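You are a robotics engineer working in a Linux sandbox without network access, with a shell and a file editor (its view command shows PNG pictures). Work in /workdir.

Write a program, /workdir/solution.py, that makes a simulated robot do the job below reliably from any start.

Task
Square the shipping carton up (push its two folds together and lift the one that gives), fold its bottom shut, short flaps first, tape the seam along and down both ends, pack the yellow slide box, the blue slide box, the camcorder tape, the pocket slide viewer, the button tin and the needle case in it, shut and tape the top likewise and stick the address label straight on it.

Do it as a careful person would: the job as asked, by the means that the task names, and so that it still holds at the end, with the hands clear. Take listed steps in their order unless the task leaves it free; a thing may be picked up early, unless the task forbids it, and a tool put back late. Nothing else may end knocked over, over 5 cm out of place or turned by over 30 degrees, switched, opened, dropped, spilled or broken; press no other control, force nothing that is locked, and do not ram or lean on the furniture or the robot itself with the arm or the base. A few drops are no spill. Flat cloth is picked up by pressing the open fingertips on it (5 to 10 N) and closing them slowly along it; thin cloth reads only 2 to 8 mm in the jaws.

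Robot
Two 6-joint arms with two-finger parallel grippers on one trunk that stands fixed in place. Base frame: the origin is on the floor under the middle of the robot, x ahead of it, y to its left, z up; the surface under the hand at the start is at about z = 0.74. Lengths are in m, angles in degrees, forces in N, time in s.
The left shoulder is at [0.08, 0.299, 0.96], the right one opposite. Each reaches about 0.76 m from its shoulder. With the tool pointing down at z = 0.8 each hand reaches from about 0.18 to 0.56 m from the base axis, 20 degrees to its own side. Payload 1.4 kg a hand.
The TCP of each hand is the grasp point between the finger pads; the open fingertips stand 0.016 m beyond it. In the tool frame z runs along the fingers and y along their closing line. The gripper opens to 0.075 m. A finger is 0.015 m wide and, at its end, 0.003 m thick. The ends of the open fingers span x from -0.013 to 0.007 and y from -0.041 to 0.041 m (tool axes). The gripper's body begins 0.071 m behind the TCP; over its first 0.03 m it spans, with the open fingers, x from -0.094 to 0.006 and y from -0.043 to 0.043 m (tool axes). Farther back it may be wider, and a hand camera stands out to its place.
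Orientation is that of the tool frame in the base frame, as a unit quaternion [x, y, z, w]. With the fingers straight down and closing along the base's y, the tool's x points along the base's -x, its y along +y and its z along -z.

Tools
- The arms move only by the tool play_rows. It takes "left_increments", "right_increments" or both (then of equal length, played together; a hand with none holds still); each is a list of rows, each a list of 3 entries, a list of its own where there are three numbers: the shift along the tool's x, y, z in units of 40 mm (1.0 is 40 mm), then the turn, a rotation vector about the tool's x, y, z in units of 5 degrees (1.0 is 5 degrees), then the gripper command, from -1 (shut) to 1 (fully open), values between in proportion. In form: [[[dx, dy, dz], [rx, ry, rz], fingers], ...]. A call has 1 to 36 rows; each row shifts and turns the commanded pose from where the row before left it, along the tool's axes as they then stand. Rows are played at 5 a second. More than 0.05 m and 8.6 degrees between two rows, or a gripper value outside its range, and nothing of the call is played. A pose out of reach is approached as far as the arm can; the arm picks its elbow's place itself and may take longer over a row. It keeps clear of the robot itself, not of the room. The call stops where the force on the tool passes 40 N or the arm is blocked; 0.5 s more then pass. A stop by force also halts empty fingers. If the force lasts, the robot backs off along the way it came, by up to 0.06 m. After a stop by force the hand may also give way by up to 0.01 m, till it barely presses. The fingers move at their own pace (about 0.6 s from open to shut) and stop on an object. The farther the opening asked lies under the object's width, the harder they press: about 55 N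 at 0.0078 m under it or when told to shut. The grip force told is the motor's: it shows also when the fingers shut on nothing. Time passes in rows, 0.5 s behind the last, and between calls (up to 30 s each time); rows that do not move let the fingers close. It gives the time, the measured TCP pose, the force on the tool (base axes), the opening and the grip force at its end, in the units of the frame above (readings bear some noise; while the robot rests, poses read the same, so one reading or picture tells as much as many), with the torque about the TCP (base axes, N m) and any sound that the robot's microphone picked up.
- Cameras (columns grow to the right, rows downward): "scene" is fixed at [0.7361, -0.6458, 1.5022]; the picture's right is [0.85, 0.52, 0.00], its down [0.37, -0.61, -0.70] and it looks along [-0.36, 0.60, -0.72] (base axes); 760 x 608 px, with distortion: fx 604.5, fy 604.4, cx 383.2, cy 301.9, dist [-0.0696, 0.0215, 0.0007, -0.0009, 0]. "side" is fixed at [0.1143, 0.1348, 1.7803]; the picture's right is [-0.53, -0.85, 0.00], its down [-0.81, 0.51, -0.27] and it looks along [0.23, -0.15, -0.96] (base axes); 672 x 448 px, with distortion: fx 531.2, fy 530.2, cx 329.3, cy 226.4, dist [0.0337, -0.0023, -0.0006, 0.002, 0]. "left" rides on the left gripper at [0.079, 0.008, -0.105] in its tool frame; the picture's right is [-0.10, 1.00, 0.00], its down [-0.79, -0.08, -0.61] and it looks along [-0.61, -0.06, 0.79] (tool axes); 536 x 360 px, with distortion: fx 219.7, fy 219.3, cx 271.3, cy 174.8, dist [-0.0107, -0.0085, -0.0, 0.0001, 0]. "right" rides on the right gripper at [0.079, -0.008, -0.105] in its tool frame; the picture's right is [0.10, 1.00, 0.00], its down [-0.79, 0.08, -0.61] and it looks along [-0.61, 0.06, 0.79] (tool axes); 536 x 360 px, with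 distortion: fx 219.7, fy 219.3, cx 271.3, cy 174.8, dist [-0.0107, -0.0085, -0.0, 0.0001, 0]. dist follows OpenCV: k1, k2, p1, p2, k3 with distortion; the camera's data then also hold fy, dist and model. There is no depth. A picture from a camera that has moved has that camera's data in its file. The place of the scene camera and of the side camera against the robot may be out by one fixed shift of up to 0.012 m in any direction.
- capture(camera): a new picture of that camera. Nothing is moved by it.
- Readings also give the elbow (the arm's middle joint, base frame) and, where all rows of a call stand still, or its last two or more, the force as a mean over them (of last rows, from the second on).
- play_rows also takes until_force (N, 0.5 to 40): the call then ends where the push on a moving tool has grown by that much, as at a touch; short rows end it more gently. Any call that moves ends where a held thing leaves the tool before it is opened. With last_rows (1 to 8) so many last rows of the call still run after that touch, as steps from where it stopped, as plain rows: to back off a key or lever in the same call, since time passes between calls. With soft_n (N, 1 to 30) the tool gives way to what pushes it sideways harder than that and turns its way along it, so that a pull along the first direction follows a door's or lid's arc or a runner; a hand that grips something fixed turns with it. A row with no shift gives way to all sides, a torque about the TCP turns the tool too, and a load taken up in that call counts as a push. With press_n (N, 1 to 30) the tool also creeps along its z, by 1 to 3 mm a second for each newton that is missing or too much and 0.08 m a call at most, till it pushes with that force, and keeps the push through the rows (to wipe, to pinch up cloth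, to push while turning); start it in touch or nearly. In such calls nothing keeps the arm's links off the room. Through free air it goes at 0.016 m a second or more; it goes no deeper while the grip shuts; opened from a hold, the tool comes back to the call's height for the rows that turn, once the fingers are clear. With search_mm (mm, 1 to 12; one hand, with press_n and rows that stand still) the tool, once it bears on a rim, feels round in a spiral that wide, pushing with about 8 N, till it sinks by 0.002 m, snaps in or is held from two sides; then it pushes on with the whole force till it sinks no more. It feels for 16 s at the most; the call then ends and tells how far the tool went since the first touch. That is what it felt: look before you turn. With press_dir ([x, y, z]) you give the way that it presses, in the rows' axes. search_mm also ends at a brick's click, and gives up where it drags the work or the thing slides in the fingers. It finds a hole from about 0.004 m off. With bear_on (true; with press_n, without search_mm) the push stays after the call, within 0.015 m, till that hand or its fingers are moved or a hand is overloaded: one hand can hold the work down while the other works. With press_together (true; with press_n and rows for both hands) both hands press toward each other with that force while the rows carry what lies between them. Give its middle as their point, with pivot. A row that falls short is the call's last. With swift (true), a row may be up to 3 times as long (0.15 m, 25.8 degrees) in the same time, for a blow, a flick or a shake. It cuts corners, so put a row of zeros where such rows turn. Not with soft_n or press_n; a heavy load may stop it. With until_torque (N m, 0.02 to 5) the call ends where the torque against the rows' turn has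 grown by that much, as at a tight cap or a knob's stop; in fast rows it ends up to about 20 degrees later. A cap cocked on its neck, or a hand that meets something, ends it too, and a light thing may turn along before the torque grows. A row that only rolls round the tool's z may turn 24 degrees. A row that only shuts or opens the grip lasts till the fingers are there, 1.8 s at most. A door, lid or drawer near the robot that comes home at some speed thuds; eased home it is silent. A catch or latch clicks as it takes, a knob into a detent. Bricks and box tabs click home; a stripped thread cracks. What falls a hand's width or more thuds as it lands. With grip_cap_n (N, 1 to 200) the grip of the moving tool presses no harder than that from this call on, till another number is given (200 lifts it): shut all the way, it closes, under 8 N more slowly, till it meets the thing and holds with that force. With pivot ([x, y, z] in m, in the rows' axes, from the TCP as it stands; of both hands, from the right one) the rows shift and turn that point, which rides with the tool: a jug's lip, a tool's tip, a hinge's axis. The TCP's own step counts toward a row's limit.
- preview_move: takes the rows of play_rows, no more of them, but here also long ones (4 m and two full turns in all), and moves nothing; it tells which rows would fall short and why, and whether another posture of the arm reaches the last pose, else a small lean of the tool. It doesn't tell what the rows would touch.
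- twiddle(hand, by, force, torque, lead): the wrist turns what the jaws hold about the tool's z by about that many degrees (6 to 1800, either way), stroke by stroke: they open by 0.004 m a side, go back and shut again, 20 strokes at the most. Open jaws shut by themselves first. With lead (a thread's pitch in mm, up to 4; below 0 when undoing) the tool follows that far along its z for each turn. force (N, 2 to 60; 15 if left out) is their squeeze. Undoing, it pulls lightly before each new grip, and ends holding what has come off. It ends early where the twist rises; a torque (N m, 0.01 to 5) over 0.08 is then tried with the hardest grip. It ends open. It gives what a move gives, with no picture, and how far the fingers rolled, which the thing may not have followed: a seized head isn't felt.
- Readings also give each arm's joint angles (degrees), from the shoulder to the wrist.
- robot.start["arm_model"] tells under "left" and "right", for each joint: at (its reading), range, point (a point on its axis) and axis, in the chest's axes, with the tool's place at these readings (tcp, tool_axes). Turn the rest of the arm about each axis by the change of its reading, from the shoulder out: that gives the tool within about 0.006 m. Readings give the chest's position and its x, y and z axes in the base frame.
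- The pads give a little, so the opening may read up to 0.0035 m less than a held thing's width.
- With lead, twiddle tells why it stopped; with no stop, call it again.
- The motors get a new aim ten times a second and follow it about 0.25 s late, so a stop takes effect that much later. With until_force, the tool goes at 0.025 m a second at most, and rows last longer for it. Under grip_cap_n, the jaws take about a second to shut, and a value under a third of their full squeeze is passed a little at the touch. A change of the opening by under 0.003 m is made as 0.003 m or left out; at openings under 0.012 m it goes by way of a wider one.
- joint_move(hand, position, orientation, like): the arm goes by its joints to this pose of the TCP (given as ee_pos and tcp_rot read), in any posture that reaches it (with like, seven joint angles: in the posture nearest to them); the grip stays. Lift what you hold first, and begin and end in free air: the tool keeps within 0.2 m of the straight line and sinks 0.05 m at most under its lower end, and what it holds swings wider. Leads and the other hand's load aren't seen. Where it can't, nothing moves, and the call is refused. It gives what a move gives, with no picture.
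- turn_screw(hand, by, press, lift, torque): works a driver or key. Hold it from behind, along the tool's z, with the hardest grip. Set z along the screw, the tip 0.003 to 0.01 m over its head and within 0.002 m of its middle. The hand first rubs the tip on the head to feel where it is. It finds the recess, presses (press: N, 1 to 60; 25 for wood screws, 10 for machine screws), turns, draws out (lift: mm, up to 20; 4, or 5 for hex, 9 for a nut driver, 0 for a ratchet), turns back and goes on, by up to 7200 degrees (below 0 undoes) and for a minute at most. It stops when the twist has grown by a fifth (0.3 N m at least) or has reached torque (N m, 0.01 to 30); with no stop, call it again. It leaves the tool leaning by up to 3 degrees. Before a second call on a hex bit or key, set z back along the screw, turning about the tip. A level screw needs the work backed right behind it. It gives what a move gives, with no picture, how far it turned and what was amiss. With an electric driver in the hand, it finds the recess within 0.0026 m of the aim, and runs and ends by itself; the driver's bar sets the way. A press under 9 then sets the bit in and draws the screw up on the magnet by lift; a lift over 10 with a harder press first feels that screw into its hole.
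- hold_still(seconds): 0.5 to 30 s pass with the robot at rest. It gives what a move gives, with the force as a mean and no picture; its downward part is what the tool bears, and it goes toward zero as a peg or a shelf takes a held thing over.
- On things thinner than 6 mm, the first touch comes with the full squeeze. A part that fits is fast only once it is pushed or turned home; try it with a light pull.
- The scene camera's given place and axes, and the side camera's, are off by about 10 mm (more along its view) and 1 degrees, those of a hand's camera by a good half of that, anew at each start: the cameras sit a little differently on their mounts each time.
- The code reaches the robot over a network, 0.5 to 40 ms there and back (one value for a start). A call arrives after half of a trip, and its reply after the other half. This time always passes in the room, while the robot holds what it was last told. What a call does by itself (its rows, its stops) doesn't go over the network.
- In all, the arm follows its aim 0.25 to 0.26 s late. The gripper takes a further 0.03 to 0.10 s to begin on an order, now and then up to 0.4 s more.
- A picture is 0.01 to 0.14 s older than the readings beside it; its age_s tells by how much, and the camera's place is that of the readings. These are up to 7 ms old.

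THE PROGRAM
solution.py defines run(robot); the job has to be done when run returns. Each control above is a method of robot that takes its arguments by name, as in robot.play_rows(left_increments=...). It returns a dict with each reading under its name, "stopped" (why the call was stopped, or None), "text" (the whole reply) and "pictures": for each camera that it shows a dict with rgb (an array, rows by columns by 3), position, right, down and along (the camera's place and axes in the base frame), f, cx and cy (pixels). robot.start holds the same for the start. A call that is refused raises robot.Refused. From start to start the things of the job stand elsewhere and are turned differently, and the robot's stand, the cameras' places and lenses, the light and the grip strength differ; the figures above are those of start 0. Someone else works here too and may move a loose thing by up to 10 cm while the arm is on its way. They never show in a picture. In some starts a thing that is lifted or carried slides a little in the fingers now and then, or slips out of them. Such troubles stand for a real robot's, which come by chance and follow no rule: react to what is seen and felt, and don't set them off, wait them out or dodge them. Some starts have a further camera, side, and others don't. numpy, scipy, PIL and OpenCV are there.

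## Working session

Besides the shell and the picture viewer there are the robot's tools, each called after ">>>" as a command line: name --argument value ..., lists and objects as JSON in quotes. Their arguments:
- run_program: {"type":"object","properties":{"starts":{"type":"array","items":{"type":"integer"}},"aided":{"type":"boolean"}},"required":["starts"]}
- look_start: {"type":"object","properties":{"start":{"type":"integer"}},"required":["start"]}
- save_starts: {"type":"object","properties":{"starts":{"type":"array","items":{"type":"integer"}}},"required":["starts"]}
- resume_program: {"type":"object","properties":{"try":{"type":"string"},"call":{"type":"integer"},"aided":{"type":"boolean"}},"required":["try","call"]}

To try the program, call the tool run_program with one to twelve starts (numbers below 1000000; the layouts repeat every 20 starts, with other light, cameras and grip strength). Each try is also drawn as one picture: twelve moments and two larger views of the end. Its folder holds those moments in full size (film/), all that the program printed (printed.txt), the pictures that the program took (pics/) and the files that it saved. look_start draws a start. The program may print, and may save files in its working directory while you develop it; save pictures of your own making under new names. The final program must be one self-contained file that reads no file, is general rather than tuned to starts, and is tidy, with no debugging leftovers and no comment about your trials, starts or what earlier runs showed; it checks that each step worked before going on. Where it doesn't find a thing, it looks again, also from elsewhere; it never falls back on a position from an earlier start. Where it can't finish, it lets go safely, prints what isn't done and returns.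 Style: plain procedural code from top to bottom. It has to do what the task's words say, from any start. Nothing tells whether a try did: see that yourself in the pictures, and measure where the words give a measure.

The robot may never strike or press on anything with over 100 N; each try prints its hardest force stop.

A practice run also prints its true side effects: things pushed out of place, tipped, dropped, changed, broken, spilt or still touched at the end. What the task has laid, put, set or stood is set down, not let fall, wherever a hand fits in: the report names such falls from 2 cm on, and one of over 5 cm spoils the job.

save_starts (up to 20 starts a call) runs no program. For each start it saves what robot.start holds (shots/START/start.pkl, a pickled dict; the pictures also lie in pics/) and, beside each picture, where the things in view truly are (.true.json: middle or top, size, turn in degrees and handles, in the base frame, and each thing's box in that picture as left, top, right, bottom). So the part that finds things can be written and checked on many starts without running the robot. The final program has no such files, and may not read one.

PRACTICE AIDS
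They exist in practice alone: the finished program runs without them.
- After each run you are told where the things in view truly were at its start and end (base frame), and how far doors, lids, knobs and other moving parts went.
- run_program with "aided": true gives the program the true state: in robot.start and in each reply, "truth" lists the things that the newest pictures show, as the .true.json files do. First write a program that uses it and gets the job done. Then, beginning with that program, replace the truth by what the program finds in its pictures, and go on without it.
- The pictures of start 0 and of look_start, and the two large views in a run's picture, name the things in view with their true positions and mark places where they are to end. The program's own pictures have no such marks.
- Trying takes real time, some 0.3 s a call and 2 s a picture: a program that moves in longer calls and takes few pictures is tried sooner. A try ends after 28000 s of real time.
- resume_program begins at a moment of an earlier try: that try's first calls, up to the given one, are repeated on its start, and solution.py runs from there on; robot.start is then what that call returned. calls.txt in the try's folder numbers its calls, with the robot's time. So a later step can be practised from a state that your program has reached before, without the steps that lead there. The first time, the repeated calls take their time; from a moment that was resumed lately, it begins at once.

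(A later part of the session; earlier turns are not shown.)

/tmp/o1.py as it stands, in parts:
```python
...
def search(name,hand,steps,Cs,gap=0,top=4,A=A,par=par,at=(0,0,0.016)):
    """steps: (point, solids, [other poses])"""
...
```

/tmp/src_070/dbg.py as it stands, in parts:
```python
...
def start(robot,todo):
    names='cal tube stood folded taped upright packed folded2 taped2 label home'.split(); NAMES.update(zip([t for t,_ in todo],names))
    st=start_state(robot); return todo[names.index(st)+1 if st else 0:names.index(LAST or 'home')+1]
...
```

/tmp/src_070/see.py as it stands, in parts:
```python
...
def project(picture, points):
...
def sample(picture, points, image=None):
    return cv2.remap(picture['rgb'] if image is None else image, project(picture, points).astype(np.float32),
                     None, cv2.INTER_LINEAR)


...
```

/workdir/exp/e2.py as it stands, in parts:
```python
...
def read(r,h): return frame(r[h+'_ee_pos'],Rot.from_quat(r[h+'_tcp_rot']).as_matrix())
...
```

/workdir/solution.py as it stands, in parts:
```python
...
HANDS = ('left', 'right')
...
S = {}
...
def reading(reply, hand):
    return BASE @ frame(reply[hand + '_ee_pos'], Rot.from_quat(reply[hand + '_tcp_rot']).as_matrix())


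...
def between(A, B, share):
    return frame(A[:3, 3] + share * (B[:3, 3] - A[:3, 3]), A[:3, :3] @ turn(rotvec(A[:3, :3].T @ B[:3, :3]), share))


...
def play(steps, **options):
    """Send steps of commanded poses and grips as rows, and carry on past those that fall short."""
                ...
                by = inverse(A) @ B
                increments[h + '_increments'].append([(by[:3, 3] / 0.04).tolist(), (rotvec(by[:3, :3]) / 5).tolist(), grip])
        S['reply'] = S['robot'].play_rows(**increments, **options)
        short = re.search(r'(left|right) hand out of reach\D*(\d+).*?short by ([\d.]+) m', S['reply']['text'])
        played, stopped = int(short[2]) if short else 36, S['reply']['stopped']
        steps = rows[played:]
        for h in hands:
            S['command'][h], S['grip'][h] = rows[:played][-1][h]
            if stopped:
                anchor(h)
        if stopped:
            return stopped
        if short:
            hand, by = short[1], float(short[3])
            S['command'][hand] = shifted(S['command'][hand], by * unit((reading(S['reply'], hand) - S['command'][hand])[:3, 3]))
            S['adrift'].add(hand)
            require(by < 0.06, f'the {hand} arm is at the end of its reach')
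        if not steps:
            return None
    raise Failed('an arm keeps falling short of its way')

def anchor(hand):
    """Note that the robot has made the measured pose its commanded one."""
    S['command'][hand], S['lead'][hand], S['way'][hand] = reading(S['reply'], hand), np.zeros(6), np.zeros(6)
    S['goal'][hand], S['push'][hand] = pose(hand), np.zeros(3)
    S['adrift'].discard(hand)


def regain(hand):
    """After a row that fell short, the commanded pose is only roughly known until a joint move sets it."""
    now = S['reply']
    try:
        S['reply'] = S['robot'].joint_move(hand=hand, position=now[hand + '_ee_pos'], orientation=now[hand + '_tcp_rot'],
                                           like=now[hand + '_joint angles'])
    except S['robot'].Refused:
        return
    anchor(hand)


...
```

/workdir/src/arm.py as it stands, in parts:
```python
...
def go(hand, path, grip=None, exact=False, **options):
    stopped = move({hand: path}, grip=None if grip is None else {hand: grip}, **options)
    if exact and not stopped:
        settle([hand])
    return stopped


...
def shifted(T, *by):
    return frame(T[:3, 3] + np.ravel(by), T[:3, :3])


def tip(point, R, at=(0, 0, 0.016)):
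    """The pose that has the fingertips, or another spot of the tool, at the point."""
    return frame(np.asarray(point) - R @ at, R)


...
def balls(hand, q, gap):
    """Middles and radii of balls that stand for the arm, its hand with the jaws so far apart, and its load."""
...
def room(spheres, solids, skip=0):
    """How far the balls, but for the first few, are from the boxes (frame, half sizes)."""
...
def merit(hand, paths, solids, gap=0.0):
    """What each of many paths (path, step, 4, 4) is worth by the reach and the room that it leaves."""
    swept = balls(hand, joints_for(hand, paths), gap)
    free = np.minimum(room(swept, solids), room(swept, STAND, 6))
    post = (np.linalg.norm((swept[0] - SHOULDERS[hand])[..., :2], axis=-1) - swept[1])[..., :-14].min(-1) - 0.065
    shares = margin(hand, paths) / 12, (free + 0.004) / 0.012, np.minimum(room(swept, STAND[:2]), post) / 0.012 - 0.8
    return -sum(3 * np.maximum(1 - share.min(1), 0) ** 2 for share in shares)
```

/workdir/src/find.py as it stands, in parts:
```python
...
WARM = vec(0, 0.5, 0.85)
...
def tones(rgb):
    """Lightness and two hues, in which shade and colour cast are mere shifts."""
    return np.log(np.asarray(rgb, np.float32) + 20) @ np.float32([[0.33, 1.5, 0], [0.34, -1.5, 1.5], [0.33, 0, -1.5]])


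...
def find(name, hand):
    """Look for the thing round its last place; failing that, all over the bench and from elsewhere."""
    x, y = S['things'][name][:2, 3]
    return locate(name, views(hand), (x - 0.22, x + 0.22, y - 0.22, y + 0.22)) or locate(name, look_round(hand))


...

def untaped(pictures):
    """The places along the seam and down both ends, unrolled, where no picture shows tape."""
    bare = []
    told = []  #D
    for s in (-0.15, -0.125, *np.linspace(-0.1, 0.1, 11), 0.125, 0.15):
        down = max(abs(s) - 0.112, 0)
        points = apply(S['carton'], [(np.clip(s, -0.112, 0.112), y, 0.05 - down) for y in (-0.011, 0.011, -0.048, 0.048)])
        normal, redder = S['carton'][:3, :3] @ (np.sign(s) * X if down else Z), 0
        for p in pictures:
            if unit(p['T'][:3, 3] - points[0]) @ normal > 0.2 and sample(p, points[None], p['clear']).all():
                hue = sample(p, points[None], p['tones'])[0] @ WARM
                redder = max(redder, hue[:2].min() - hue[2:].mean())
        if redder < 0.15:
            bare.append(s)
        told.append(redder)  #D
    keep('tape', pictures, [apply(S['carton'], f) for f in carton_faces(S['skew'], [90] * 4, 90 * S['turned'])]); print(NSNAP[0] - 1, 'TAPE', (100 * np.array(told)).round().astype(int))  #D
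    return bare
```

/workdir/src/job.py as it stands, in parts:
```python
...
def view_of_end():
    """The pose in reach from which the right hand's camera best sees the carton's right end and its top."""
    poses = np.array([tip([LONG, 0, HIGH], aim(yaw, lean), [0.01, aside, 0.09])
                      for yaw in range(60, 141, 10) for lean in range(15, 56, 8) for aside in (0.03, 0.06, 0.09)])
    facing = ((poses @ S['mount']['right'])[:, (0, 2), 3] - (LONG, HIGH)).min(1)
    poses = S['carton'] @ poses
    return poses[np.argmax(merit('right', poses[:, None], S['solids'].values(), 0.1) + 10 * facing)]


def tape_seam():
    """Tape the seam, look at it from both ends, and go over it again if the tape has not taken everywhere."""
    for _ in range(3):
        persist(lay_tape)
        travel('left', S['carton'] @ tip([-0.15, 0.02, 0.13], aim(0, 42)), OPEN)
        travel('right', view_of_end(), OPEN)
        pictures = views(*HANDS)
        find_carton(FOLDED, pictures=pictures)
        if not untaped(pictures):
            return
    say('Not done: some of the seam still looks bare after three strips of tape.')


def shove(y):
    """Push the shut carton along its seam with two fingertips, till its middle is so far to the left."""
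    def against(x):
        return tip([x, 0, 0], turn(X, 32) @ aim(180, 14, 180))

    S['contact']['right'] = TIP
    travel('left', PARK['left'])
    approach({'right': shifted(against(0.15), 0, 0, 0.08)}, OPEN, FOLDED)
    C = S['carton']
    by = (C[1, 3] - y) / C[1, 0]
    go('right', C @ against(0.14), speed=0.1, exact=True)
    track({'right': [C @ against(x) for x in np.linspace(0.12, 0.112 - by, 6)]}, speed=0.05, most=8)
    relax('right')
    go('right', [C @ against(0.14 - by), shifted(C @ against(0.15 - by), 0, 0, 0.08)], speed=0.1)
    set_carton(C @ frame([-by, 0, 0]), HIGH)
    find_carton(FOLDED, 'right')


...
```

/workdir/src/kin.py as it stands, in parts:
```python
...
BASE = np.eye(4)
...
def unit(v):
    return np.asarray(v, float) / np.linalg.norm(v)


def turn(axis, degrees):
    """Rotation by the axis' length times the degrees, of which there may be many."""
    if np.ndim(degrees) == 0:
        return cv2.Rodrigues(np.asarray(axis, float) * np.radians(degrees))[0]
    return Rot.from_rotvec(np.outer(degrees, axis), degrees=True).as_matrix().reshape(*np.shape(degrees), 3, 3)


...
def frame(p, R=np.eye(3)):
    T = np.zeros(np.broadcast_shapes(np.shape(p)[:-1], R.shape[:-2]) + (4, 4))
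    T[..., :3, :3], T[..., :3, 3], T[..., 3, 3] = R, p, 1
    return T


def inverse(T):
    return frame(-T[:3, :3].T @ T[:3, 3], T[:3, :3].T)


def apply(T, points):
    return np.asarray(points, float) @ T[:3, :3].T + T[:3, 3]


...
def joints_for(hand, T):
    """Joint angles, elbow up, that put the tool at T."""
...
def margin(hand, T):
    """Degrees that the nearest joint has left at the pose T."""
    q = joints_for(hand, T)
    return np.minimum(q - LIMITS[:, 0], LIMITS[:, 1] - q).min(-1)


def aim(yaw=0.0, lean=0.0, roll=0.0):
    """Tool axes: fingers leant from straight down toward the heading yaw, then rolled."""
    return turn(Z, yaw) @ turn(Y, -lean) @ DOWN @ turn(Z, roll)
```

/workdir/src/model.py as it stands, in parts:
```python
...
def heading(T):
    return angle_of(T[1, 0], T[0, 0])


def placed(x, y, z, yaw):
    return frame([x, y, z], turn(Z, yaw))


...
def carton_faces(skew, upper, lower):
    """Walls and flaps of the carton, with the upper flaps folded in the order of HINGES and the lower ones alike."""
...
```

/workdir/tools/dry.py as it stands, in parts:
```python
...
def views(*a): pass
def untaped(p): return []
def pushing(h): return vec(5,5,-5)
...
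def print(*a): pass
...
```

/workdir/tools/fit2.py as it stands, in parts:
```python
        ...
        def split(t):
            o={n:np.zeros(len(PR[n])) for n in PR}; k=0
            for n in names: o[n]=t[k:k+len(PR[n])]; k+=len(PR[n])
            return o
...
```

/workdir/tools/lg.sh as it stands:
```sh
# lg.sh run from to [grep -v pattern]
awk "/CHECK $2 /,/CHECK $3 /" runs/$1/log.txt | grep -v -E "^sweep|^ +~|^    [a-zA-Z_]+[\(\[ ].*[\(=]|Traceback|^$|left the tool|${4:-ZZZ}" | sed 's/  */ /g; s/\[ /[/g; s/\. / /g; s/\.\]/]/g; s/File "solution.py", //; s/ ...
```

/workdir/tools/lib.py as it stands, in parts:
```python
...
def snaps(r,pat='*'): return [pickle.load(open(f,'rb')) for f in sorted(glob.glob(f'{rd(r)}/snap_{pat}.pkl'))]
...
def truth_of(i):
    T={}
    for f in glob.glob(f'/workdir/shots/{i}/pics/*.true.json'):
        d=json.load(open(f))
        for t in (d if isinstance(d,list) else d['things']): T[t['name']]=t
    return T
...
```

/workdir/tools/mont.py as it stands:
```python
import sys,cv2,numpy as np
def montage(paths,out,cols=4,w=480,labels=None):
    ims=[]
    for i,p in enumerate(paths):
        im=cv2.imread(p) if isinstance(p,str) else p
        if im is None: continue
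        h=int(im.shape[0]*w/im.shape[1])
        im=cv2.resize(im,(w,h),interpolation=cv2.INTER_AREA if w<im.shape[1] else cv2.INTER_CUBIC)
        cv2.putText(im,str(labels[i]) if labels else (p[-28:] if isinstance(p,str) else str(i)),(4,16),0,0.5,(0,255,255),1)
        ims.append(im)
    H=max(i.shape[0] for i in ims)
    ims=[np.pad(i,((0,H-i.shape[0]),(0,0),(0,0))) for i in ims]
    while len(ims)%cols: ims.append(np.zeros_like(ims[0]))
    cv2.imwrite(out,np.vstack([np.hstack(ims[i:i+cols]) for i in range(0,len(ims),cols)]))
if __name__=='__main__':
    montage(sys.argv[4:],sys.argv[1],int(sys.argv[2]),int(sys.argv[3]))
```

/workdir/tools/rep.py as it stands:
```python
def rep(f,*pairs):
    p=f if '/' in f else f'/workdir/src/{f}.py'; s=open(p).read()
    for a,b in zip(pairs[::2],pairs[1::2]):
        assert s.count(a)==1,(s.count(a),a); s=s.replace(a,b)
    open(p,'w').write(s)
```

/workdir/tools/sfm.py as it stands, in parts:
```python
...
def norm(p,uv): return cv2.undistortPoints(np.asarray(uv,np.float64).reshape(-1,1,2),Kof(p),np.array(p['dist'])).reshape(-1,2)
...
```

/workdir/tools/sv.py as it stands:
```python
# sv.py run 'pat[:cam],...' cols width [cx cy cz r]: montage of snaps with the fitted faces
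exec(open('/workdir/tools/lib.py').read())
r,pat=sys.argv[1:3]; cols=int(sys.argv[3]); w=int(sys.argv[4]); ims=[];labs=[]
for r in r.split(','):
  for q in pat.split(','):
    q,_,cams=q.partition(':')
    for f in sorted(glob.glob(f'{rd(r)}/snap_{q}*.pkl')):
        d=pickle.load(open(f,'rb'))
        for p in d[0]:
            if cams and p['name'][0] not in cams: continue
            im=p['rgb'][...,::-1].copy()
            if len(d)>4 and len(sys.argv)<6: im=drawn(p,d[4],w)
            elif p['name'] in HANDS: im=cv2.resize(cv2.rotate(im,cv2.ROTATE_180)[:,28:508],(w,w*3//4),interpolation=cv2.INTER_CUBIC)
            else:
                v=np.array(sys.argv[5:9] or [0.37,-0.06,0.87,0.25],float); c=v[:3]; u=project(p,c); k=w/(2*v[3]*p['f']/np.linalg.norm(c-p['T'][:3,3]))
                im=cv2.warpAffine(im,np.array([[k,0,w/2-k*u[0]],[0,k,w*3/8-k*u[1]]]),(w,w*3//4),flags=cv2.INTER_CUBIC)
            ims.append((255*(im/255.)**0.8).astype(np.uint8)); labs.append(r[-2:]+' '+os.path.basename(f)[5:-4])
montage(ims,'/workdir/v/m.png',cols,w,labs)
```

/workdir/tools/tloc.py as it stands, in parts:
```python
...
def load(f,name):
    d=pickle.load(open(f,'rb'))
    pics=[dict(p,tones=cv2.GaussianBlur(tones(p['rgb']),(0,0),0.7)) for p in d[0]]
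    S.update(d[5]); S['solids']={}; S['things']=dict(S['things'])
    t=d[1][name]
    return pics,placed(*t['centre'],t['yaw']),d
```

>>> run_program --starts '[0]' --aided true

```text
start 0: the program ran to its end; ended at 46 s after 30 calls; force stops 1, the hardest at 41 N; side effects: none; picture: runs/073_start0/film.png
truly, at the start (base frame, m): shipping carton middle [0.31, 0.005, 0.751], turned -90.0 degrees; yellow slide box middle [0.485, 0.156, 0.764], turned 136.0 degrees; shipping carton inside top [0.268, 0.005, 0.827], turned -90.0 degrees; blue slide box middle [0.543, 0.26, 0.761], turned -159.0 degrees; camcorder tape middle [0.376, 0.163, 0.758], turned -99.0 degrees; pocket slide viewer middle [0.294, 0.358, 0.766], turned 151.0 degrees; button tin middle [0.283, 0.17, 0.762], turned 133.0 degrees; needle case middle [0.335, 0.275, 0.759], turned 0.0 degrees; address label middle [0.415, -0.495, 0.824], turned -90.0 degrees; shipping carton back bottom flap middle [0.224, -0.145, 0.76], turned to 0.0 degrees (shut 90.0, open 0.0); shipping carton back wall middle [0.31, -0.145, 0.76], turned to 178.0 degrees (shut 90.0, open 0.0); shipping carton right bottom flap middle [0.227, -0.18, 0.753], turned to -0.0 degrees (shut 90.0, open 0.0); shipping carton right wall middle [0.31, -0.18, 0.753], turned to 2.0 degrees (shut 90.0, open 0.0); packing board middle [0.34, -0.1, 0.744], turned -90.0 degrees; shipping carton front bottom flap middle [0.224, 0.005, 0.751], turned to 0.0 degrees (shut 90.0, open 0.0); shipping carton left bottom flap middle [0.228, 0.04, 0.757], turned to 0.0 degrees (shut 90.0, open 0.0)
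truly, at the end (base frame, m): shipping carton middle [0.31, 0.005, 0.751], turned -90.0 degrees; yellow slide box middle [0.485, 0.156, 0.764], turned 136.0 degrees; shipping carton inside top [0.268, 0.005, 0.827], turned -90.0 degrees; blue slide box middle [0.543, 0.26, 0.761], turned -159.0 degrees; camcorder tape middle [0.376, 0.163, 0.758], turned -99.0 degrees; pocket slide viewer middle [0.294, 0.358, 0.766], turned 151.0 degrees; button tin middle [0.283, 0.17, 0.762], turned 133.0 degrees; needle case middle [0.335, 0.275, 0.759], turned 0.0 degrees; address label middle [0.415, -0.495, 0.824], turned -90.0 degrees; shipping carton right top flap middle [0.392, -0.18, 0.753], turned to -0.0 degrees (shut 90.0, open 0.0); shipping carton back top flap middle [0.396, -0.145, 0.76], turned to 0.0 degrees (shut 90.0, open 0.0); red tape gun middle [0.348, -0.353, 0.778], turned 5.0 degrees; shipping carton right wall middle [0.31, -0.18, 0.753], turned to 2.0 degrees (shut 90.0, open 0.0); packing board middle [0.34, -0.1, 0.744], turned -90.0 degrees; shipping carton back wall middle [0.31, -0.145, 0.76], turned to 178.0 degrees (shut 90.0, open 0.0); label feeder middle [0.441, -0.495, 0.786], turned -90.0 degrees
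truly, parts that move: shipping carton back bottom flap turns from 90 (shut) to 0 (open) degrees: 0 at the start, 0 to 0 on the way, 0 at the end; shipping carton back wall turns from 90 (shut) to 0 (open) degrees: 178 at the start, 178 to 178 on the way, 178 at the end; shipping carton right bottom flap turns from 90 (shut) to 0 (open) degrees: -0 at the start, -0 to -0 on the way, -0 at the end; shipping carton right wall turns from 90 (shut) to 0 (open) degrees: 2 at the start, 2 to 2 on the way, 2 at the end; shipping carton front bottom flap turns from 90 (shut) to 0 (open) degrees: 0 at the start, 0 to 0 on the way, 0 at the end; shipping carton left bottom flap turns from 90 (shut) to 0 (open) degrees: 0 at the start, 0 to 0 on the way, 0 at the end; shipping carton right top flap turns from 90 (shut) to 0 (open) degrees: -0 at the start, -0 to -0 on the way, -0 at the end; shipping carton back top flap turns from 90 (shut) to 0 (open) degrees: 0 at the start, 0 to 0 on the way, 0 at the end
pressed None [(array([0.422, 0.4  , 0.754]), [-0.2, -0.2, 13.3]), (array([ 0.53 , -0.248,  0.896]), [-3.0, 0.6, -0.4])]
none None [(array([0.422, 0.4  , 0.754]), [1.2, -0.3, 13.6]), (array([ 0.53 , -0.249,  0.785]), [-0.7, -0.1, 0.9])]
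left off by [-0.005  0.    -0.008]
pressed None [(array([0.425, 0.399, 0.754]), [0.0, 1.1, 12.5]), (array([ 0.53 , -0.246,  0.894]), [-3.0, -1.5, -0.8])]
until stopped in row 3 (right hand): the force on the tool changed by as much as was asked; the commanded pose now lies on the row's line, as far along as the tool got [(array([0.426, 0.399, 0.755]), [-1.2, -0.4, 1.6]), (array([ 0.524, -0.247,  0.772]), [0.5, -0.4, 0.9])]
left off by [0.009 0.004 0.019]
pressed None [(array([0.424, 0.4  , 0.754]), [-0.3, -0.7, 12.2]), (array([ 0.53 , -0.247,  0.895]), [-0.8, -0.3, 0.3])]
force stopped in row 24 (right hand): the force on the tool passed its limit at 41 N (the readings are from after the stop); the commanded pose is now the measured one [(array([0.425, 0.4  , 0.755]), [-0.4, -0.9, 2.0]), (array([ 0.527, -0.247,  0.758]), [-2.1, -1.6, 5.7])]
left off by [0.01  0.003 0.019]
```

```bash
cd /workdir && cp /tmp/solution_071.py solution.py; python3 - <<'E'
exec(open('tools/rep.py').read())
rep('arm','''            if stopped:
                anchor(h)
        if stopped:
            return stopped
        if short:''','''        if stopped:
            after_stop(hands)
            return stopped
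        if short:''','''def regain(hand):''','''def after_stop(hands):
    """A stop takes the push off both hands; give it back to one that was holding the work."""
    holding = {h: S['command'][h] for h in HANDS if h not in hands and S['push'][h].any()}
    for hand in set(HANDS) - set(holding):
        anchor(hand)
    for hand, pressed in holding.items():
        S['command'][hand] = eased = reading(S['reply'], hand)
        play([{hand: (between(eased, pressed, share), S['grip'][hand])} for share in np.linspace(0.1, 1, 10)])


def regain(hand):''')
E
python3 - <<'E'
import pickle,glob,numpy as np
for r in sorted(glob.glob('runs/07[01]*')):
    last=None
    for f in sorted(glob.glob(r+'/snap_*.pkl')):
        t=pickle.load(open(f,'rb'))[1].get('label feeder')
        if t:
            v=np.r_[t['centre'][:2],t['yaw']/300]
            if last is not None and abs(v-last[0]).max()>0.003: print(r[5:],last[1],'->',f.split('snap_')[1],t['centre'],t['yaw'])
            last=v,f.split('snap_')[1]
E
YAW=0 python3 tools/dry.py 12;  YAW=0 python3 tools/dry.py 5
```

```text
071_start1105 137_carton.pkl -> 138_carton.pkl [0.431, -0.295, 0.786] -66.0
071_start412 137_carton.pkl -> 139_label.pkl [0.432, -0.32, 0.786] -83.0
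071_start513 145_label.pkl -> 146_peeled.pkl [0.442, -0.477, 0.786] -90.0
12 t 817 calls 519 [margin arms stand things carton]
   open_carton0 press_down 110/86 [ 41 158 110  -5 999]
   open_carton0 press_down 110/87 [ 44 160 110  -5 999]
   open_carton0 lift_fold 146/119 [ 47 159 111 -11 999]
   open_carton0 lift_fold 146/128 [ 39 113 109 -15 999]
   stand_on_flaps0 stand_up 210 [  4 276  16 133 999]
   stand_on_flaps0 lay_gun 437/424 [ 30 259  32  -8 999]
   stand_on_flaps0 lower 425/20 [ 30 395  46 -11 999]
   fold_shut0 fold_short 293/276 [  5  57 114 152 999]
   fold_shut0 take_flap 297/70 [  4  78 129 157  23]
   fold_shut0 start_long 313 [  4  76 126 196  21]
   tape_seam0 take_gun 457/411 [ 37 196  44  -7 999]
   tape_seam0 lay_tape 36/458 [ 21 148  44  -1 999]
   tape_seam0 roll 490/451 [ 37   5  37 249 999]
   tape_seam0 lay_tape 36/494 [ 43  14 122 210 999]
   tape_seam0 lay_gun 500/424 [ 26 519  44  -6 999]
   tape_seam0 lower 425/20 [ 35 544  41  -7 999]
   pack1 hover 568/47 [  4 143  26  32  47]
   fold_shut1 fold_long 373 [  1 139  62 237 999]
   tape_seam1 take_gun 457/411 [ 37 164  44  -7 999]
   tape_seam1 lay_tape 36/458 [ 21 146  44  -1 999]
   tape_seam1 roll 490/451 [ 21   3  40 243 999]
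   tape_seam1 lay_tape 36/494 [ 41  14 117 244 999]
   tape_seam1 lay_gun 500/424 [ 26 519  44  -6 999]
   tape_seam1 lower 425/20 [ 35 544  41  -7 999]
   put_label_on1 shove 535 [ 46 490 113  -6 999]
   put_label_on1 shove 536 [ 44 334 114 -11 999]
   tidy_up1 take_gun 434/411 [ 30 531  44  -7 999]
5 t 816 calls 519 [margin arms stand things carton]
   get_ready look_round 202 [  5 339 123 176 999]
   open_carton0 press_down 110/86 [ 38 158 108  -5 999]
   open_carton0 press_down 110/87 [ 41 159 108  -5 999]
   open_carton0 lift_fold 146/119 [ 44 159 109 -10 999]
   open_carton0 lift_fold 146/128 [ 37 113 107 -16 999]
   stand_on_flaps0 stand_up 210 [  2 289  20 133 999]
   fold_shut0 fold_short 293/276 [  4  57 118 153 999]
   fold_shut0 take_flap 297/70 [  4  78 129 159  23]
   fold_shut0 start_long 313 [  4  76 125 194  21]
   tape_seam0 roll 486/451 [ 42  14  28 277 999]
   tape_seam0 roll 490/451 [ 37   5  36 250 999]
   tape_seam0 lay_tape 36/494 [ 43  14 122 216 999]
   pack1 hover 568/47 [  4 156  31  33  46]
   fold_shut1 fold_long 373 [  1 139  62 239 999]
   tape_seam1 roll 490/451 [ 23   3  39 243 999]
   tape_seam1 lay_tape 36/494 [ 40  14 117 244 999]
   put_label_on1 shove 535 [ 48 481 113 -11 999]
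   put_label_on1 shove 536 [ 42 324 114 -11 999]
```

```bash
cd /workdir && python3 - <<'E'
import sys; sys.argv=['']
exec(open('/workdir/tools/lib.py').read())
for r in ('071_start1105','071_start412','071_start1307'):
    st=pickle.load(open(f'runs/{r}/ck_taped2.pkl','rb'))[0]; S.update(st); BASE[:]=st['base']; C=S['carton']
    y=S['gun home'][1,3]+0.22; by=(C[1,3]-y)/C[1,0]; print(r,C[:3,3],heading(C),by,S['things']['address label'][:3,3],S['gun home'][:3,3],S['things']['tape gun'][:3,3])
    for side,lean,z in ((32,14,0),(32,14,0.02),(20,14,0.01),(10,14,0.01),(20,5,0.01),(32,5,0.01),(20,5,0.02)):
        P=np.array([C@tip([x,0,z],turn(X,side)@aim(180,lean,180)) for x in (0.15,0.14,0.12,0.112-by)])
        B=balls('right',joints_for('right',P),0.075); T,half=S['solids']['address label']
        out=abs((B[0]-T[:3,3])@T[:3,:3])-half; g=np.linalg.norm(np.maximum(out,0),axis=-1)+np.minimum(out.max(-1),0)-B[1]
        print('  ',side,lean,z,margin('right',P).round(),(g.min(1)*1000).round(),g.argmin(1),(room(B,[S['solids']['carton']],2)*1000).round()[:3])
E
python3 tools/sv.py 071_start1105,071_start412 '137,138:s' 3 560 0.48 -0.22 0.82 0.25
```

```text
071_start1105 [ 0.436 -0.085  0.799] -55.964520475462365 0.15802917120911958 [ 0.415 -0.315  0.824] [ 0.348 -0.174  0.778] [ 0.256 -0.357  0.778]
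   32 14 0 [57. 58. 58. 39.] [-19. -19. -15.  74.] [ 8  8 10 18] [41. 31. 11.]
   32 14 0.02 [57. 58. 58. 39.] [-8.  0.  1. 82.] [ 4  4  8 18] [41. 31. 11.]
   20 14 0.01 [42. 43. 46. 39.] [-6.  2.  4. 89.] [ 4  4  8 18] [41. 31. 11.]
   10 14 0.01 [25. 27. 30. 39.] [ 2.  8. 15. 99.] [ 4  4  8 18] [41. 31. 11.]
   20 5 0.01 [51. 52. 54. 35.] [ -1.   7.  11. 103.] [ 4  4  8 18] [38. 28.  8.]
   32 5 0.01 [60. 59. 57. 35.] [-4. -4. -3. 89.] [ 4  8  8 18] [37. 27.  7.]
   20 5 0.02 [49. 50. 53. 35.] [  6.  12.  21. 109.] [ 4  4  8 18] [38. 28.  8.]
071_start412 [ 0.438 -0.09   0.799] -55.74441038233512 0.14541559320503783 [ 0.407 -0.332  0.824] [ 0.342 -0.19   0.779] [ 0.25  -0.369  0.778]
   32 14 0 [57. 58. 58. 42.] [-13. -18. -15.  76.] [ 8  8 10 18] [41. 31. 11.]
   32 14 0.02 [57. 58. 58. 42.] [ 1.  1.  5. 83.] [ 8  8 10 18] [41. 31. 11.]
   20 14 0.01 [41. 42. 45. 42.] [ 6.  5. 10. 91.] [ 8  8 10 18] [41. 31. 11.]
   10 14 0.01 [24. 26. 29. 41.] [ 13.  15.  21. 101.] [ 4  8  8 18] [41. 31. 11.]
   20 5 0.01 [50. 51. 54. 38.] [ 11.  11.  19. 105.] [ 8  8  8 18] [38. 28.  8.]
   32 5 0.01 [61. 60. 58. 37.] [-3. -3.  4. 91.] [ 8  8 10 18] [37. 27.  7.]
   20 5 0.02 [48. 50. 52. 38.] [ 16.  21.  27. 111.] [ 4  8  8 18] [38. 28.  8.]
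071_start1307 [ 0.437 -0.103  0.799] -54.99390471242053 0.11170017724325697 [ 0.421 -0.371  0.824] [ 0.349 -0.232  0.778] [ 0.271 -0.38   0.778]
   32 14 0 [57. 57. 58. 50.] [-14. -15.  -8.  72.] [10 10 10 18] [41. 31. 11.]
   32 14 0.02 [55. 57. 58. 50.] [ 4.  5.  6. 80.] [ 8 10 10 18] [41. 31. 11.]
   20 14 0.01 [39. 41. 44. 49.] [ 8. 10. 12. 87.] [ 8 10 10 18] [41. 31. 11.]
   10 14 0.01 [23. 25. 28. 43.] [19. 22. 24. 97.] [ 8 10 10 18] [41. 31. 11.]
   20 5 0.01 [49. 50. 53. 45.] [ 17.  20.  24. 102.] [ 8 10 10 18] [38. 28.  8.]
   32 5 0.01 [64. 62. 60. 45.] [ 4.  4.  8. 88.] [10 10 10 18] [37. 27.  7.]
   20 5 0.02 [47. 48. 51. 45.] [ 25.  30.  33. 108.] [ 8 10 10 18] [38. 28.  8.]
```

View /workdir/v/m.png

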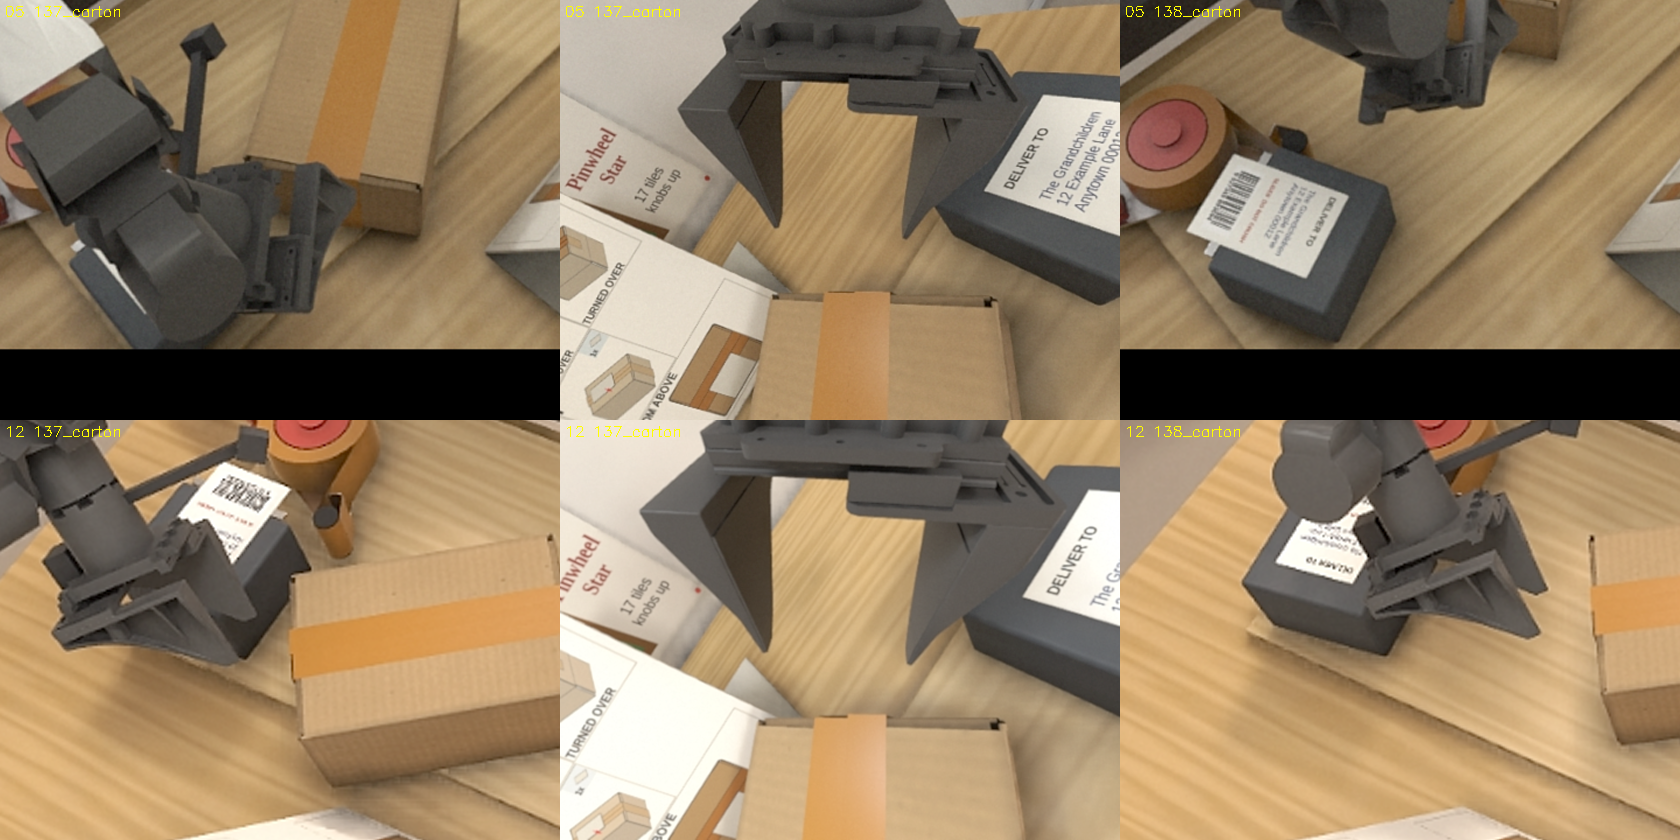

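```bash
cd /workdir && python3 - <<'E'
exec(open('tools/rep.py').read())
rep('job','return tip([x, 0, 0], turn(X, 32) @ aim(180, 14, 180))','return tip([x, 0, 0.022], turn(X, 12) @ aim(180, 8, 180))',
"shifted(against(0.15), 0, 0, 0.08)","shifted(against(0.15), 0, 0, 0.055)","go('right', C @ against(0.14), speed=0.1, exact=True)","go('right', C @ against(0.135), speed=0.1, exact=True)",
"shifted(C @ against(0.15 - by), 0, 0, 0.08)","shifted(C @ against(0.15 - by), 0, 0, 0.055)",
'''    poses = np.array([tip([LONG, 0, HIGH], aim(yaw, lean), [0.01, aside, 0.09])
                      for yaw in range(60, 141, 10) for lean in range(15, 56, 8) for aside in (0.03, 0.06, 0.09)])
    facing = ((poses @ S['mount']['right'])[:, (0, 2), 3] - (LONG, HIGH)).min(1)
    poses = S['carton'] @ poses
    return poses[np.argmax(merit('right', poses[:, None], S['solids'].values(), 0.1) + 10 * facing)]
''','''    eye = S['mount']['right'][:3, 3]
    poses = np.array([tip([LONG, 0, HIGH], aim(yaw, lean), eye + far * unit([-0.35, aside, 1])) for far in (0.22, 0.27, 0.32)
                      for yaw in range(30, 141, 10) for lean in range(5, 56, 10) for aside in (-0.6, -0.3, 0, 0.3, 0.6)])
    rays = poses[:, :3] @ np.r_[eye, 1] - (LONG, 0, HIGH)
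    facing, poses = rays[:, ::2].min(1) / np.linalg.norm(rays, axis=1), S['carton'] @ poses
    return poses[np.argmax(merit('right', poses[:, None], S['solids'].values(), 0.1) + 3 * facing)]
''')
E
python3 - <<'E'
import sys; sys.argv=['']
exec(open('/workdir/tools/lib.py').read())
for r in ('071_start720','071_start412','071_start1307'):
  for ck in ('taped','taped2'):
    if not os.path.exists(f'runs/{r}/ck_{ck}.pkl'): continue
    st=pickle.load(open(f'runs/{r}/ck_{ck}.pkl','rb'))[0]; S.update(st); BASE[:]=st['base']; C=S['carton']
    p=[p for p in snaps(r,'*tape')[0][0] if p['name']=='right'][0]
    T=view_of_end(); cam=T@S['mount']['right']; ray=apply(inverse(C),cam[:3,3])-(LONG,0,HIGH)
    print(r,ck,T[:3,3],joints_for('right',T).round(),unit(ray),np.linalg.norm(ray).round(2),project(dict(p,T=cam),apply(C,[(.11,.048,.01),(.11,-.048,.01),(.11,.048,.05),(0,.048,.05),(0,-.048,.05)])).round().tolist())
E
```

```text
Traceback (most recent call last):
  File "<stdin>", line 7, in <module>
IndexError: list index out of range
```

```bash
cd /workdir && python3 - <<'E'
import sys; sys.argv=['']
exec(open('/workdir/tools/lib.py').read())
p=[p for p in snaps('071_start720','080*')[0][0] if p['name']=='right'][0]
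for r in ('071_start720','071_start412','071_start1307'):
  for ck in ('taped','taped2'):
    if not os.path.exists(f'runs/{r}/ck_{ck}.pkl'): continue
    st=pickle.load(open(f'runs/{r}/ck_{ck}.pkl','rb'))[0]; S.update(st); BASE[:]=st['base']; C=S['carton']
    T=view_of_end(); cam=T@S['mount']['right']; ray=apply(inverse(C),cam[:3,3])-(LONG,0,HIGH)
    print(r,ck,T[:3,3],joints_for('right',T).round(),unit(ray),np.linalg.norm(ray).round(2),project(dict(p,T=cam),apply(C,[(.11,.048,.01),(.11,-.048,.01),(.11,.048,.05),(0,.048,.05),(0,-.048,.05)])).astype(int).tolist())
E
```

```text
071_start720 taped [ 0.586 -0.318  1.002] [-10.  44. -45.  64.  37. -49.] [ 0.349 -0.858  0.377] 0.27 [[374, 99], [413, 48], [374, 129], [467, 133], [552, 97]]
071_start412 taped [ 0.557 -0.312  1.019] [ -7.  42. -50.  75.  27. -46.] [ 0.493 -0.707  0.508] 0.27 [[366, 111], [417, 50], [368, 138], [450, 146], [536, 102]]
071_start412 taped2 [ 0.571 -0.257  0.925] [  2.  52. -48.  70.  19. -49.] [ 0.671 -0.402  0.623] 0.22 [[347, 117], [433, 40], [351, 146], [421, 171], [524, 126]]
071_start1307 taped [ 0.565 -0.282  0.995] [ -3.  42. -42.  67.  25. -43.] [ 0.493 -0.707  0.508] 0.22 [[359, 107], [421, 29], [362, 139], [457, 148], [567, 95]]
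071_start1307 taped2 [ 0.571 -0.277  0.927] [ -0.  53. -51.  73.  20. -53.] [ 0.671 -0.402  0.623] 0.22 [[344, 113], [430, 37], [349, 143], [419, 168], [521, 122]]
```

```bash
cd /workdir; python3 - <<'E'
import sys; sys.argv=['']
exec(open('/workdir/tools/lib.py').read())
ims=[];labs=[]
for L in (0,8,12,5,3,9):
    d=pickle.load(open(f'shots/{L}/start.pkl','rb')); cy=truth_of(L)['shipping carton']['centre'][1]
    for n,q in d['pictures'].items():
        if n!='scene': continue
        im=q['rgb'][...,::-1].copy(); R=np.array([q['right'],q['down'],q['along']])
        def pr(P):
            v=(np.array(P)-q['position'])@R.T; return (v[:,:2]/v[:,2:]*q['f']+[q['cx'],q['cy']]).astype(np.int32)
        cv2.polylines(im,[pr([(.6,cy-.17,.74),(.6,cy+.17,.74),(.69,cy+.17,.96),(.69,cy-.17,.96)])],True,(0,255,0))
        ims.append(im); labs.append(str(L))
montage(ims,'v/m.png',3,500,labs)
E
```

```text
(no output)
```

View /workdir/v/m.png

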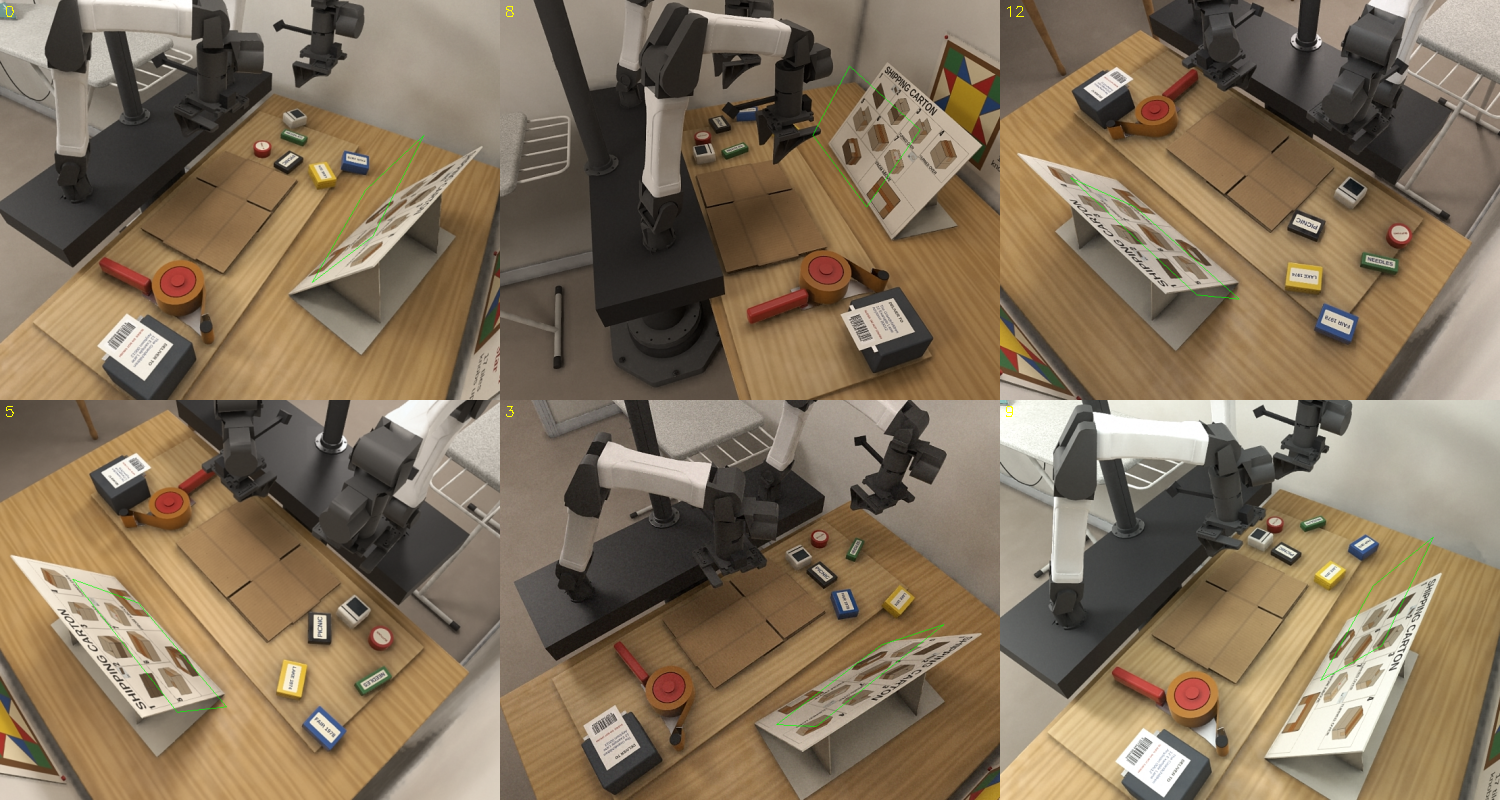

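```bash
cd /workdir && python3 - <<'E'
exec(open('tools/rep.py').read())
s=open('src/find.py').read(); i=s.index('def untaped')
open('src/find.py','w').write(s[:i]+'''def tint(picture, along, end):
    """How much warmer the seam is than the card beside it, so far along it and down an end that lies so far out."""
    down = max(abs(along) - end, 0)
    points = apply(S['carton'], [(np.clip(along, -end, end), y, 0.05 - down) for y in (-0.011, 0.011, -0.048, 0.048)])
    normal = S['carton'][:3, :3] @ (np.sign(along) * X if down else Z)
    hue = sample(picture, points[None], picture['tones'])[0] @ WARM
    seen = unit(picture['T'][:3, 3] - points[0]) @ normal > 0.2 and sample(picture, points[None], picture['clear']).all()
    return seen * (hue[:2].min() - hue[2:].max())


def taped(pictures):
    """Whether the pictures show tape all along the seam and down both ends."""
    tints = [max(tint(p, along, end) for p in pictures for end in (0.107, 0.112, 0.117))
             for along in (-0.148, -0.127, *np.linspace(-0.1, 0.1, 11), 0.127, 0.148)]
    keep('tape', pictures, [apply(S['carton'], f) for f in carton_faces(S['skew'], [90] * 4, 90 * S['turned'])]); print(NSNAP[0] - 1, 'TAPE', (100 * np.array(tints)).round().astype(int))  #D
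    return min(tints) > 0.15
''')
rep('job','if not untaped(pictures):','if taped(pictures):')
E
sed -i 's/^def untaped(p): return \[\]/def taped(p): return True/' tools/dry.py
python3 - <<'E'
import sys; sys.argv=['']
exec(open('/workdir/tools/lib.py').read())
keep=lambda *a:0; NSNAP=[0]
for r in sorted(glob.glob('runs/071*'))[::2]:
    n=int(re.search(r'(\d+) TAPE',open(r+'/log.txt').read())[1])
    for k in (n-6,n):
        f=glob.glob(f'{r}/snap_{k:03d}*')[0]; d=pickle.load(open(f,'rb')); S.update(d[5]); print(f[14:],end=' ')
        taped([dict(p,tones=cv2.GaussianBlur(tones(p['rgb']),(0,0),0.7)) for p in d[0]])
E
```

```text
1105/snap_058_carton.pkl -1 TAPE [ 0  0  0  0  0  0  0  0  0  0  0  0 19  0  0]
1105/snap_064_tape.pkl -1 TAPE [65 62 67 59 65 64 61 42 41 41 44 46 47 29 35]
1307/snap_066_carton.pkl -1 TAPE [0 0 1 0 0 0 0 0 0 0 0 0 0 0 0]
1307/snap_072_tape.pkl -1 TAPE [65 61 64 60 56 51 47 48 50 54 57 61 64 22 16]
1511/snap_066_carton.pkl -1 TAPE [0 0 0 1 0 1 0 0 0 0 0 0 0 0 0]
1511/snap_072_tape.pkl -1 TAPE [64 65 68 65 62 57 51 47 43 45 46 48 48 15 23]
1716/snap_066_carton.pkl -1 TAPE [0 0 0 0 0 1 0 0 0 0 0 0 0 0 0]
1716/snap_072_tape.pkl -1 TAPE [65 64 65 68 68 70 44 40 37 35 38 38 40 19 18]
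308/snap_050_carton.pkl -1 TAPE [0 0 0 0 0 1 0 0 0 0 0 0 0 0 0]
308/snap_056_tape.pkl -1 TAPE [53 55 64 61 58 52 45 46 47 54 53 52 51  7  4]
513/snap_066_carton.pkl -1 TAPE [0 0 0 0 0 0 0 0 0 0 0 0 0 0 0]
513/snap_072_tape.pkl -1 TAPE [67 67 69 64 59 52 48 44 38 37 36 35 36 24 18]
```

```bash
cd /workdir && python3 - <<'E'
import sys; sys.argv=['']
exec(open('/workdir/tools/lib.py').read())
for r in sorted(glob.glob('runs/07[01]*')):
    if not os.path.exists(r+'/ck_label.pkl'): continue
    f=sorted(glob.glob(r+'/snap_*label.pkl'))[-1]; d=pickle.load(open(f,'rb')); T=d[1]
    L=T['address label']; c=T['shipping carton']; C=placed(*c['centre'],c['yaw'])@frame([0,-.075,0])
    print(r,(apply(inverse(C),L['centre'])*1000).round(),(L['yaw']-c['yaw']+45)%90-45,L['tilt'],re.search('LABEL.*',open(r+'/log.txt').read())[0])
E
```

```text
runs/070_start1006 [ 7. -2. 50.] 0.0 0 LABEL [ 0.001  0.005 -0.001  0.161]
runs/070_start903 [  3. -13.  50.] 2.0 0 LABEL [-0.006  0.004 -0.001  1.703]
runs/071_start1105 [ 8. -7. 50.] 1.0 1 LABEL [ 0.001 -0.003  0.     0.35 ]
runs/071_start1307 [ 6.  0. 51.] 1.0 1 LABEL [ 0.003  0.008 -0.001  0.007]
runs/071_start1409 [ 9. -1. 50.] 1.0 1 LABEL [0.007 0.001 0.002 0.325]
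runs/071_start1511 [10. -4. 50.] 0.0 0 LABEL [ 0.003 -0.004 -0.001  0.268]
runs/071_start1615 [20. -0. 51.] 0.0 3 LABEL [ 0.013 -0.006  0.001  0.611]
runs/071_start412 [ 9.  0. 50.] -1.0 0 LABEL [ 0.004  0.002 -0.002 -0.729]
runs/071_start513 [ 8.  2. 51.] -1.0 1 LABEL [ 0.01   0.007  0.001 -0.256]
```

```bash
cd /workdir && sh tools/lg.sh 071_start1615 taped2 label | cut -c1-200; python3 tools/sv.py 071_start1615 '149:r,150:r,152:r,153,154,155,156' 4 480 0.44 -0.1 0.85 0.16
```

```text
CHECK taped2 878 t 999.9 wall 1848
148 address label [.414 -.484 .824] 1 [.93 .72] vs truth [-1 11 -0] 1 tilt 0
149 label [.513, -.062, .799] -56.0 90 btf=90 ftf=89 lbf=89 ltf=89 lw=88 | l [.359 .033 .926] e[-2 -1 -3] f[0 -1 -1] w74.8 r [.373 -.488 .813] e[0 3 -12] f[-7 5 6] w43.8
150 peeled [.513, -.062, .799] -56.0 90 btf=90 ftf=89 lbf=89 ltf=89 lw=88 | l [.36 .033 .926] e[-2 -1 -3] f[0 -1 -1] w74.8 r [.423 -.488 .943] e[-1 2 -11] f[-8 6 7] w0.1
151 address label [.632 -.673 .823] -90 [.73 .01] vs truth [190 -177 -85] 0 tilt 58
152 address label [.424 -.689 .823] 160 [.76 .11] vs truth [155 -384 -183] -19 tilt 89
153 carton [.441 -.102 .799] -54.9 by [0 -1 2] -.6 th 91 [92 90 88 88] s0.68 vs truth [-11 6 0] .8 tilt 0 btf=90 ftf=89 ltf=89 lw=88 rtf=89
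154 over [.513, -.062, .799] -56.0 90 btf=90 ftf=89 ltf=89 lw=88 rtf=89 | l [.36 .033 .926] e[-2 -1 -3] f[0 -1 -1] w74.8 r [.452 -.118 .946] e[-1 0 1] f[-2 -3 1] w0.1
155 laid [.513, -.062, .799] -56.0 90 btf=90 ftf=89 ltf=89 rbf=89 rtf=89 | l [.36 .033 .926] e[-2 -1 -3] f[0 -1 -1] w74.8 r [.475 -.135 .878] e[10 1 16] f[-2 -3 1] w0.1
156 out [.513, -.062, .799] -56.0 90 btf=90 ftf=89 lbf=89 ltf=89 lw=88 rtf=89 | l [.431 -.093 .853] e[-2 -2 4] f[2 -1 -15] w0.0 r [.492 -.179 .923] e[-3 -2 13] f[-1 -1 0] w12.2
157 pressed [.513, -.062, .799] -56.0 90 btf=90 ftf=89 ltf=89 rbf=89 rtf=89 | l [.431 -.093 .852] e[-2 -3 3] f[1 -1 -15] w0.0 r [.466 -.14 .852] e[0 -4 2] f[-1 -2 -5] w0.0
158 address label [.451 -.113 .851] 126 [.83] vs truth [-11 8 1] 2 tilt 3
 LABEL [.013 -.006 .001 .611]
CHECK label 933 t 1055.8 wall 1960
```

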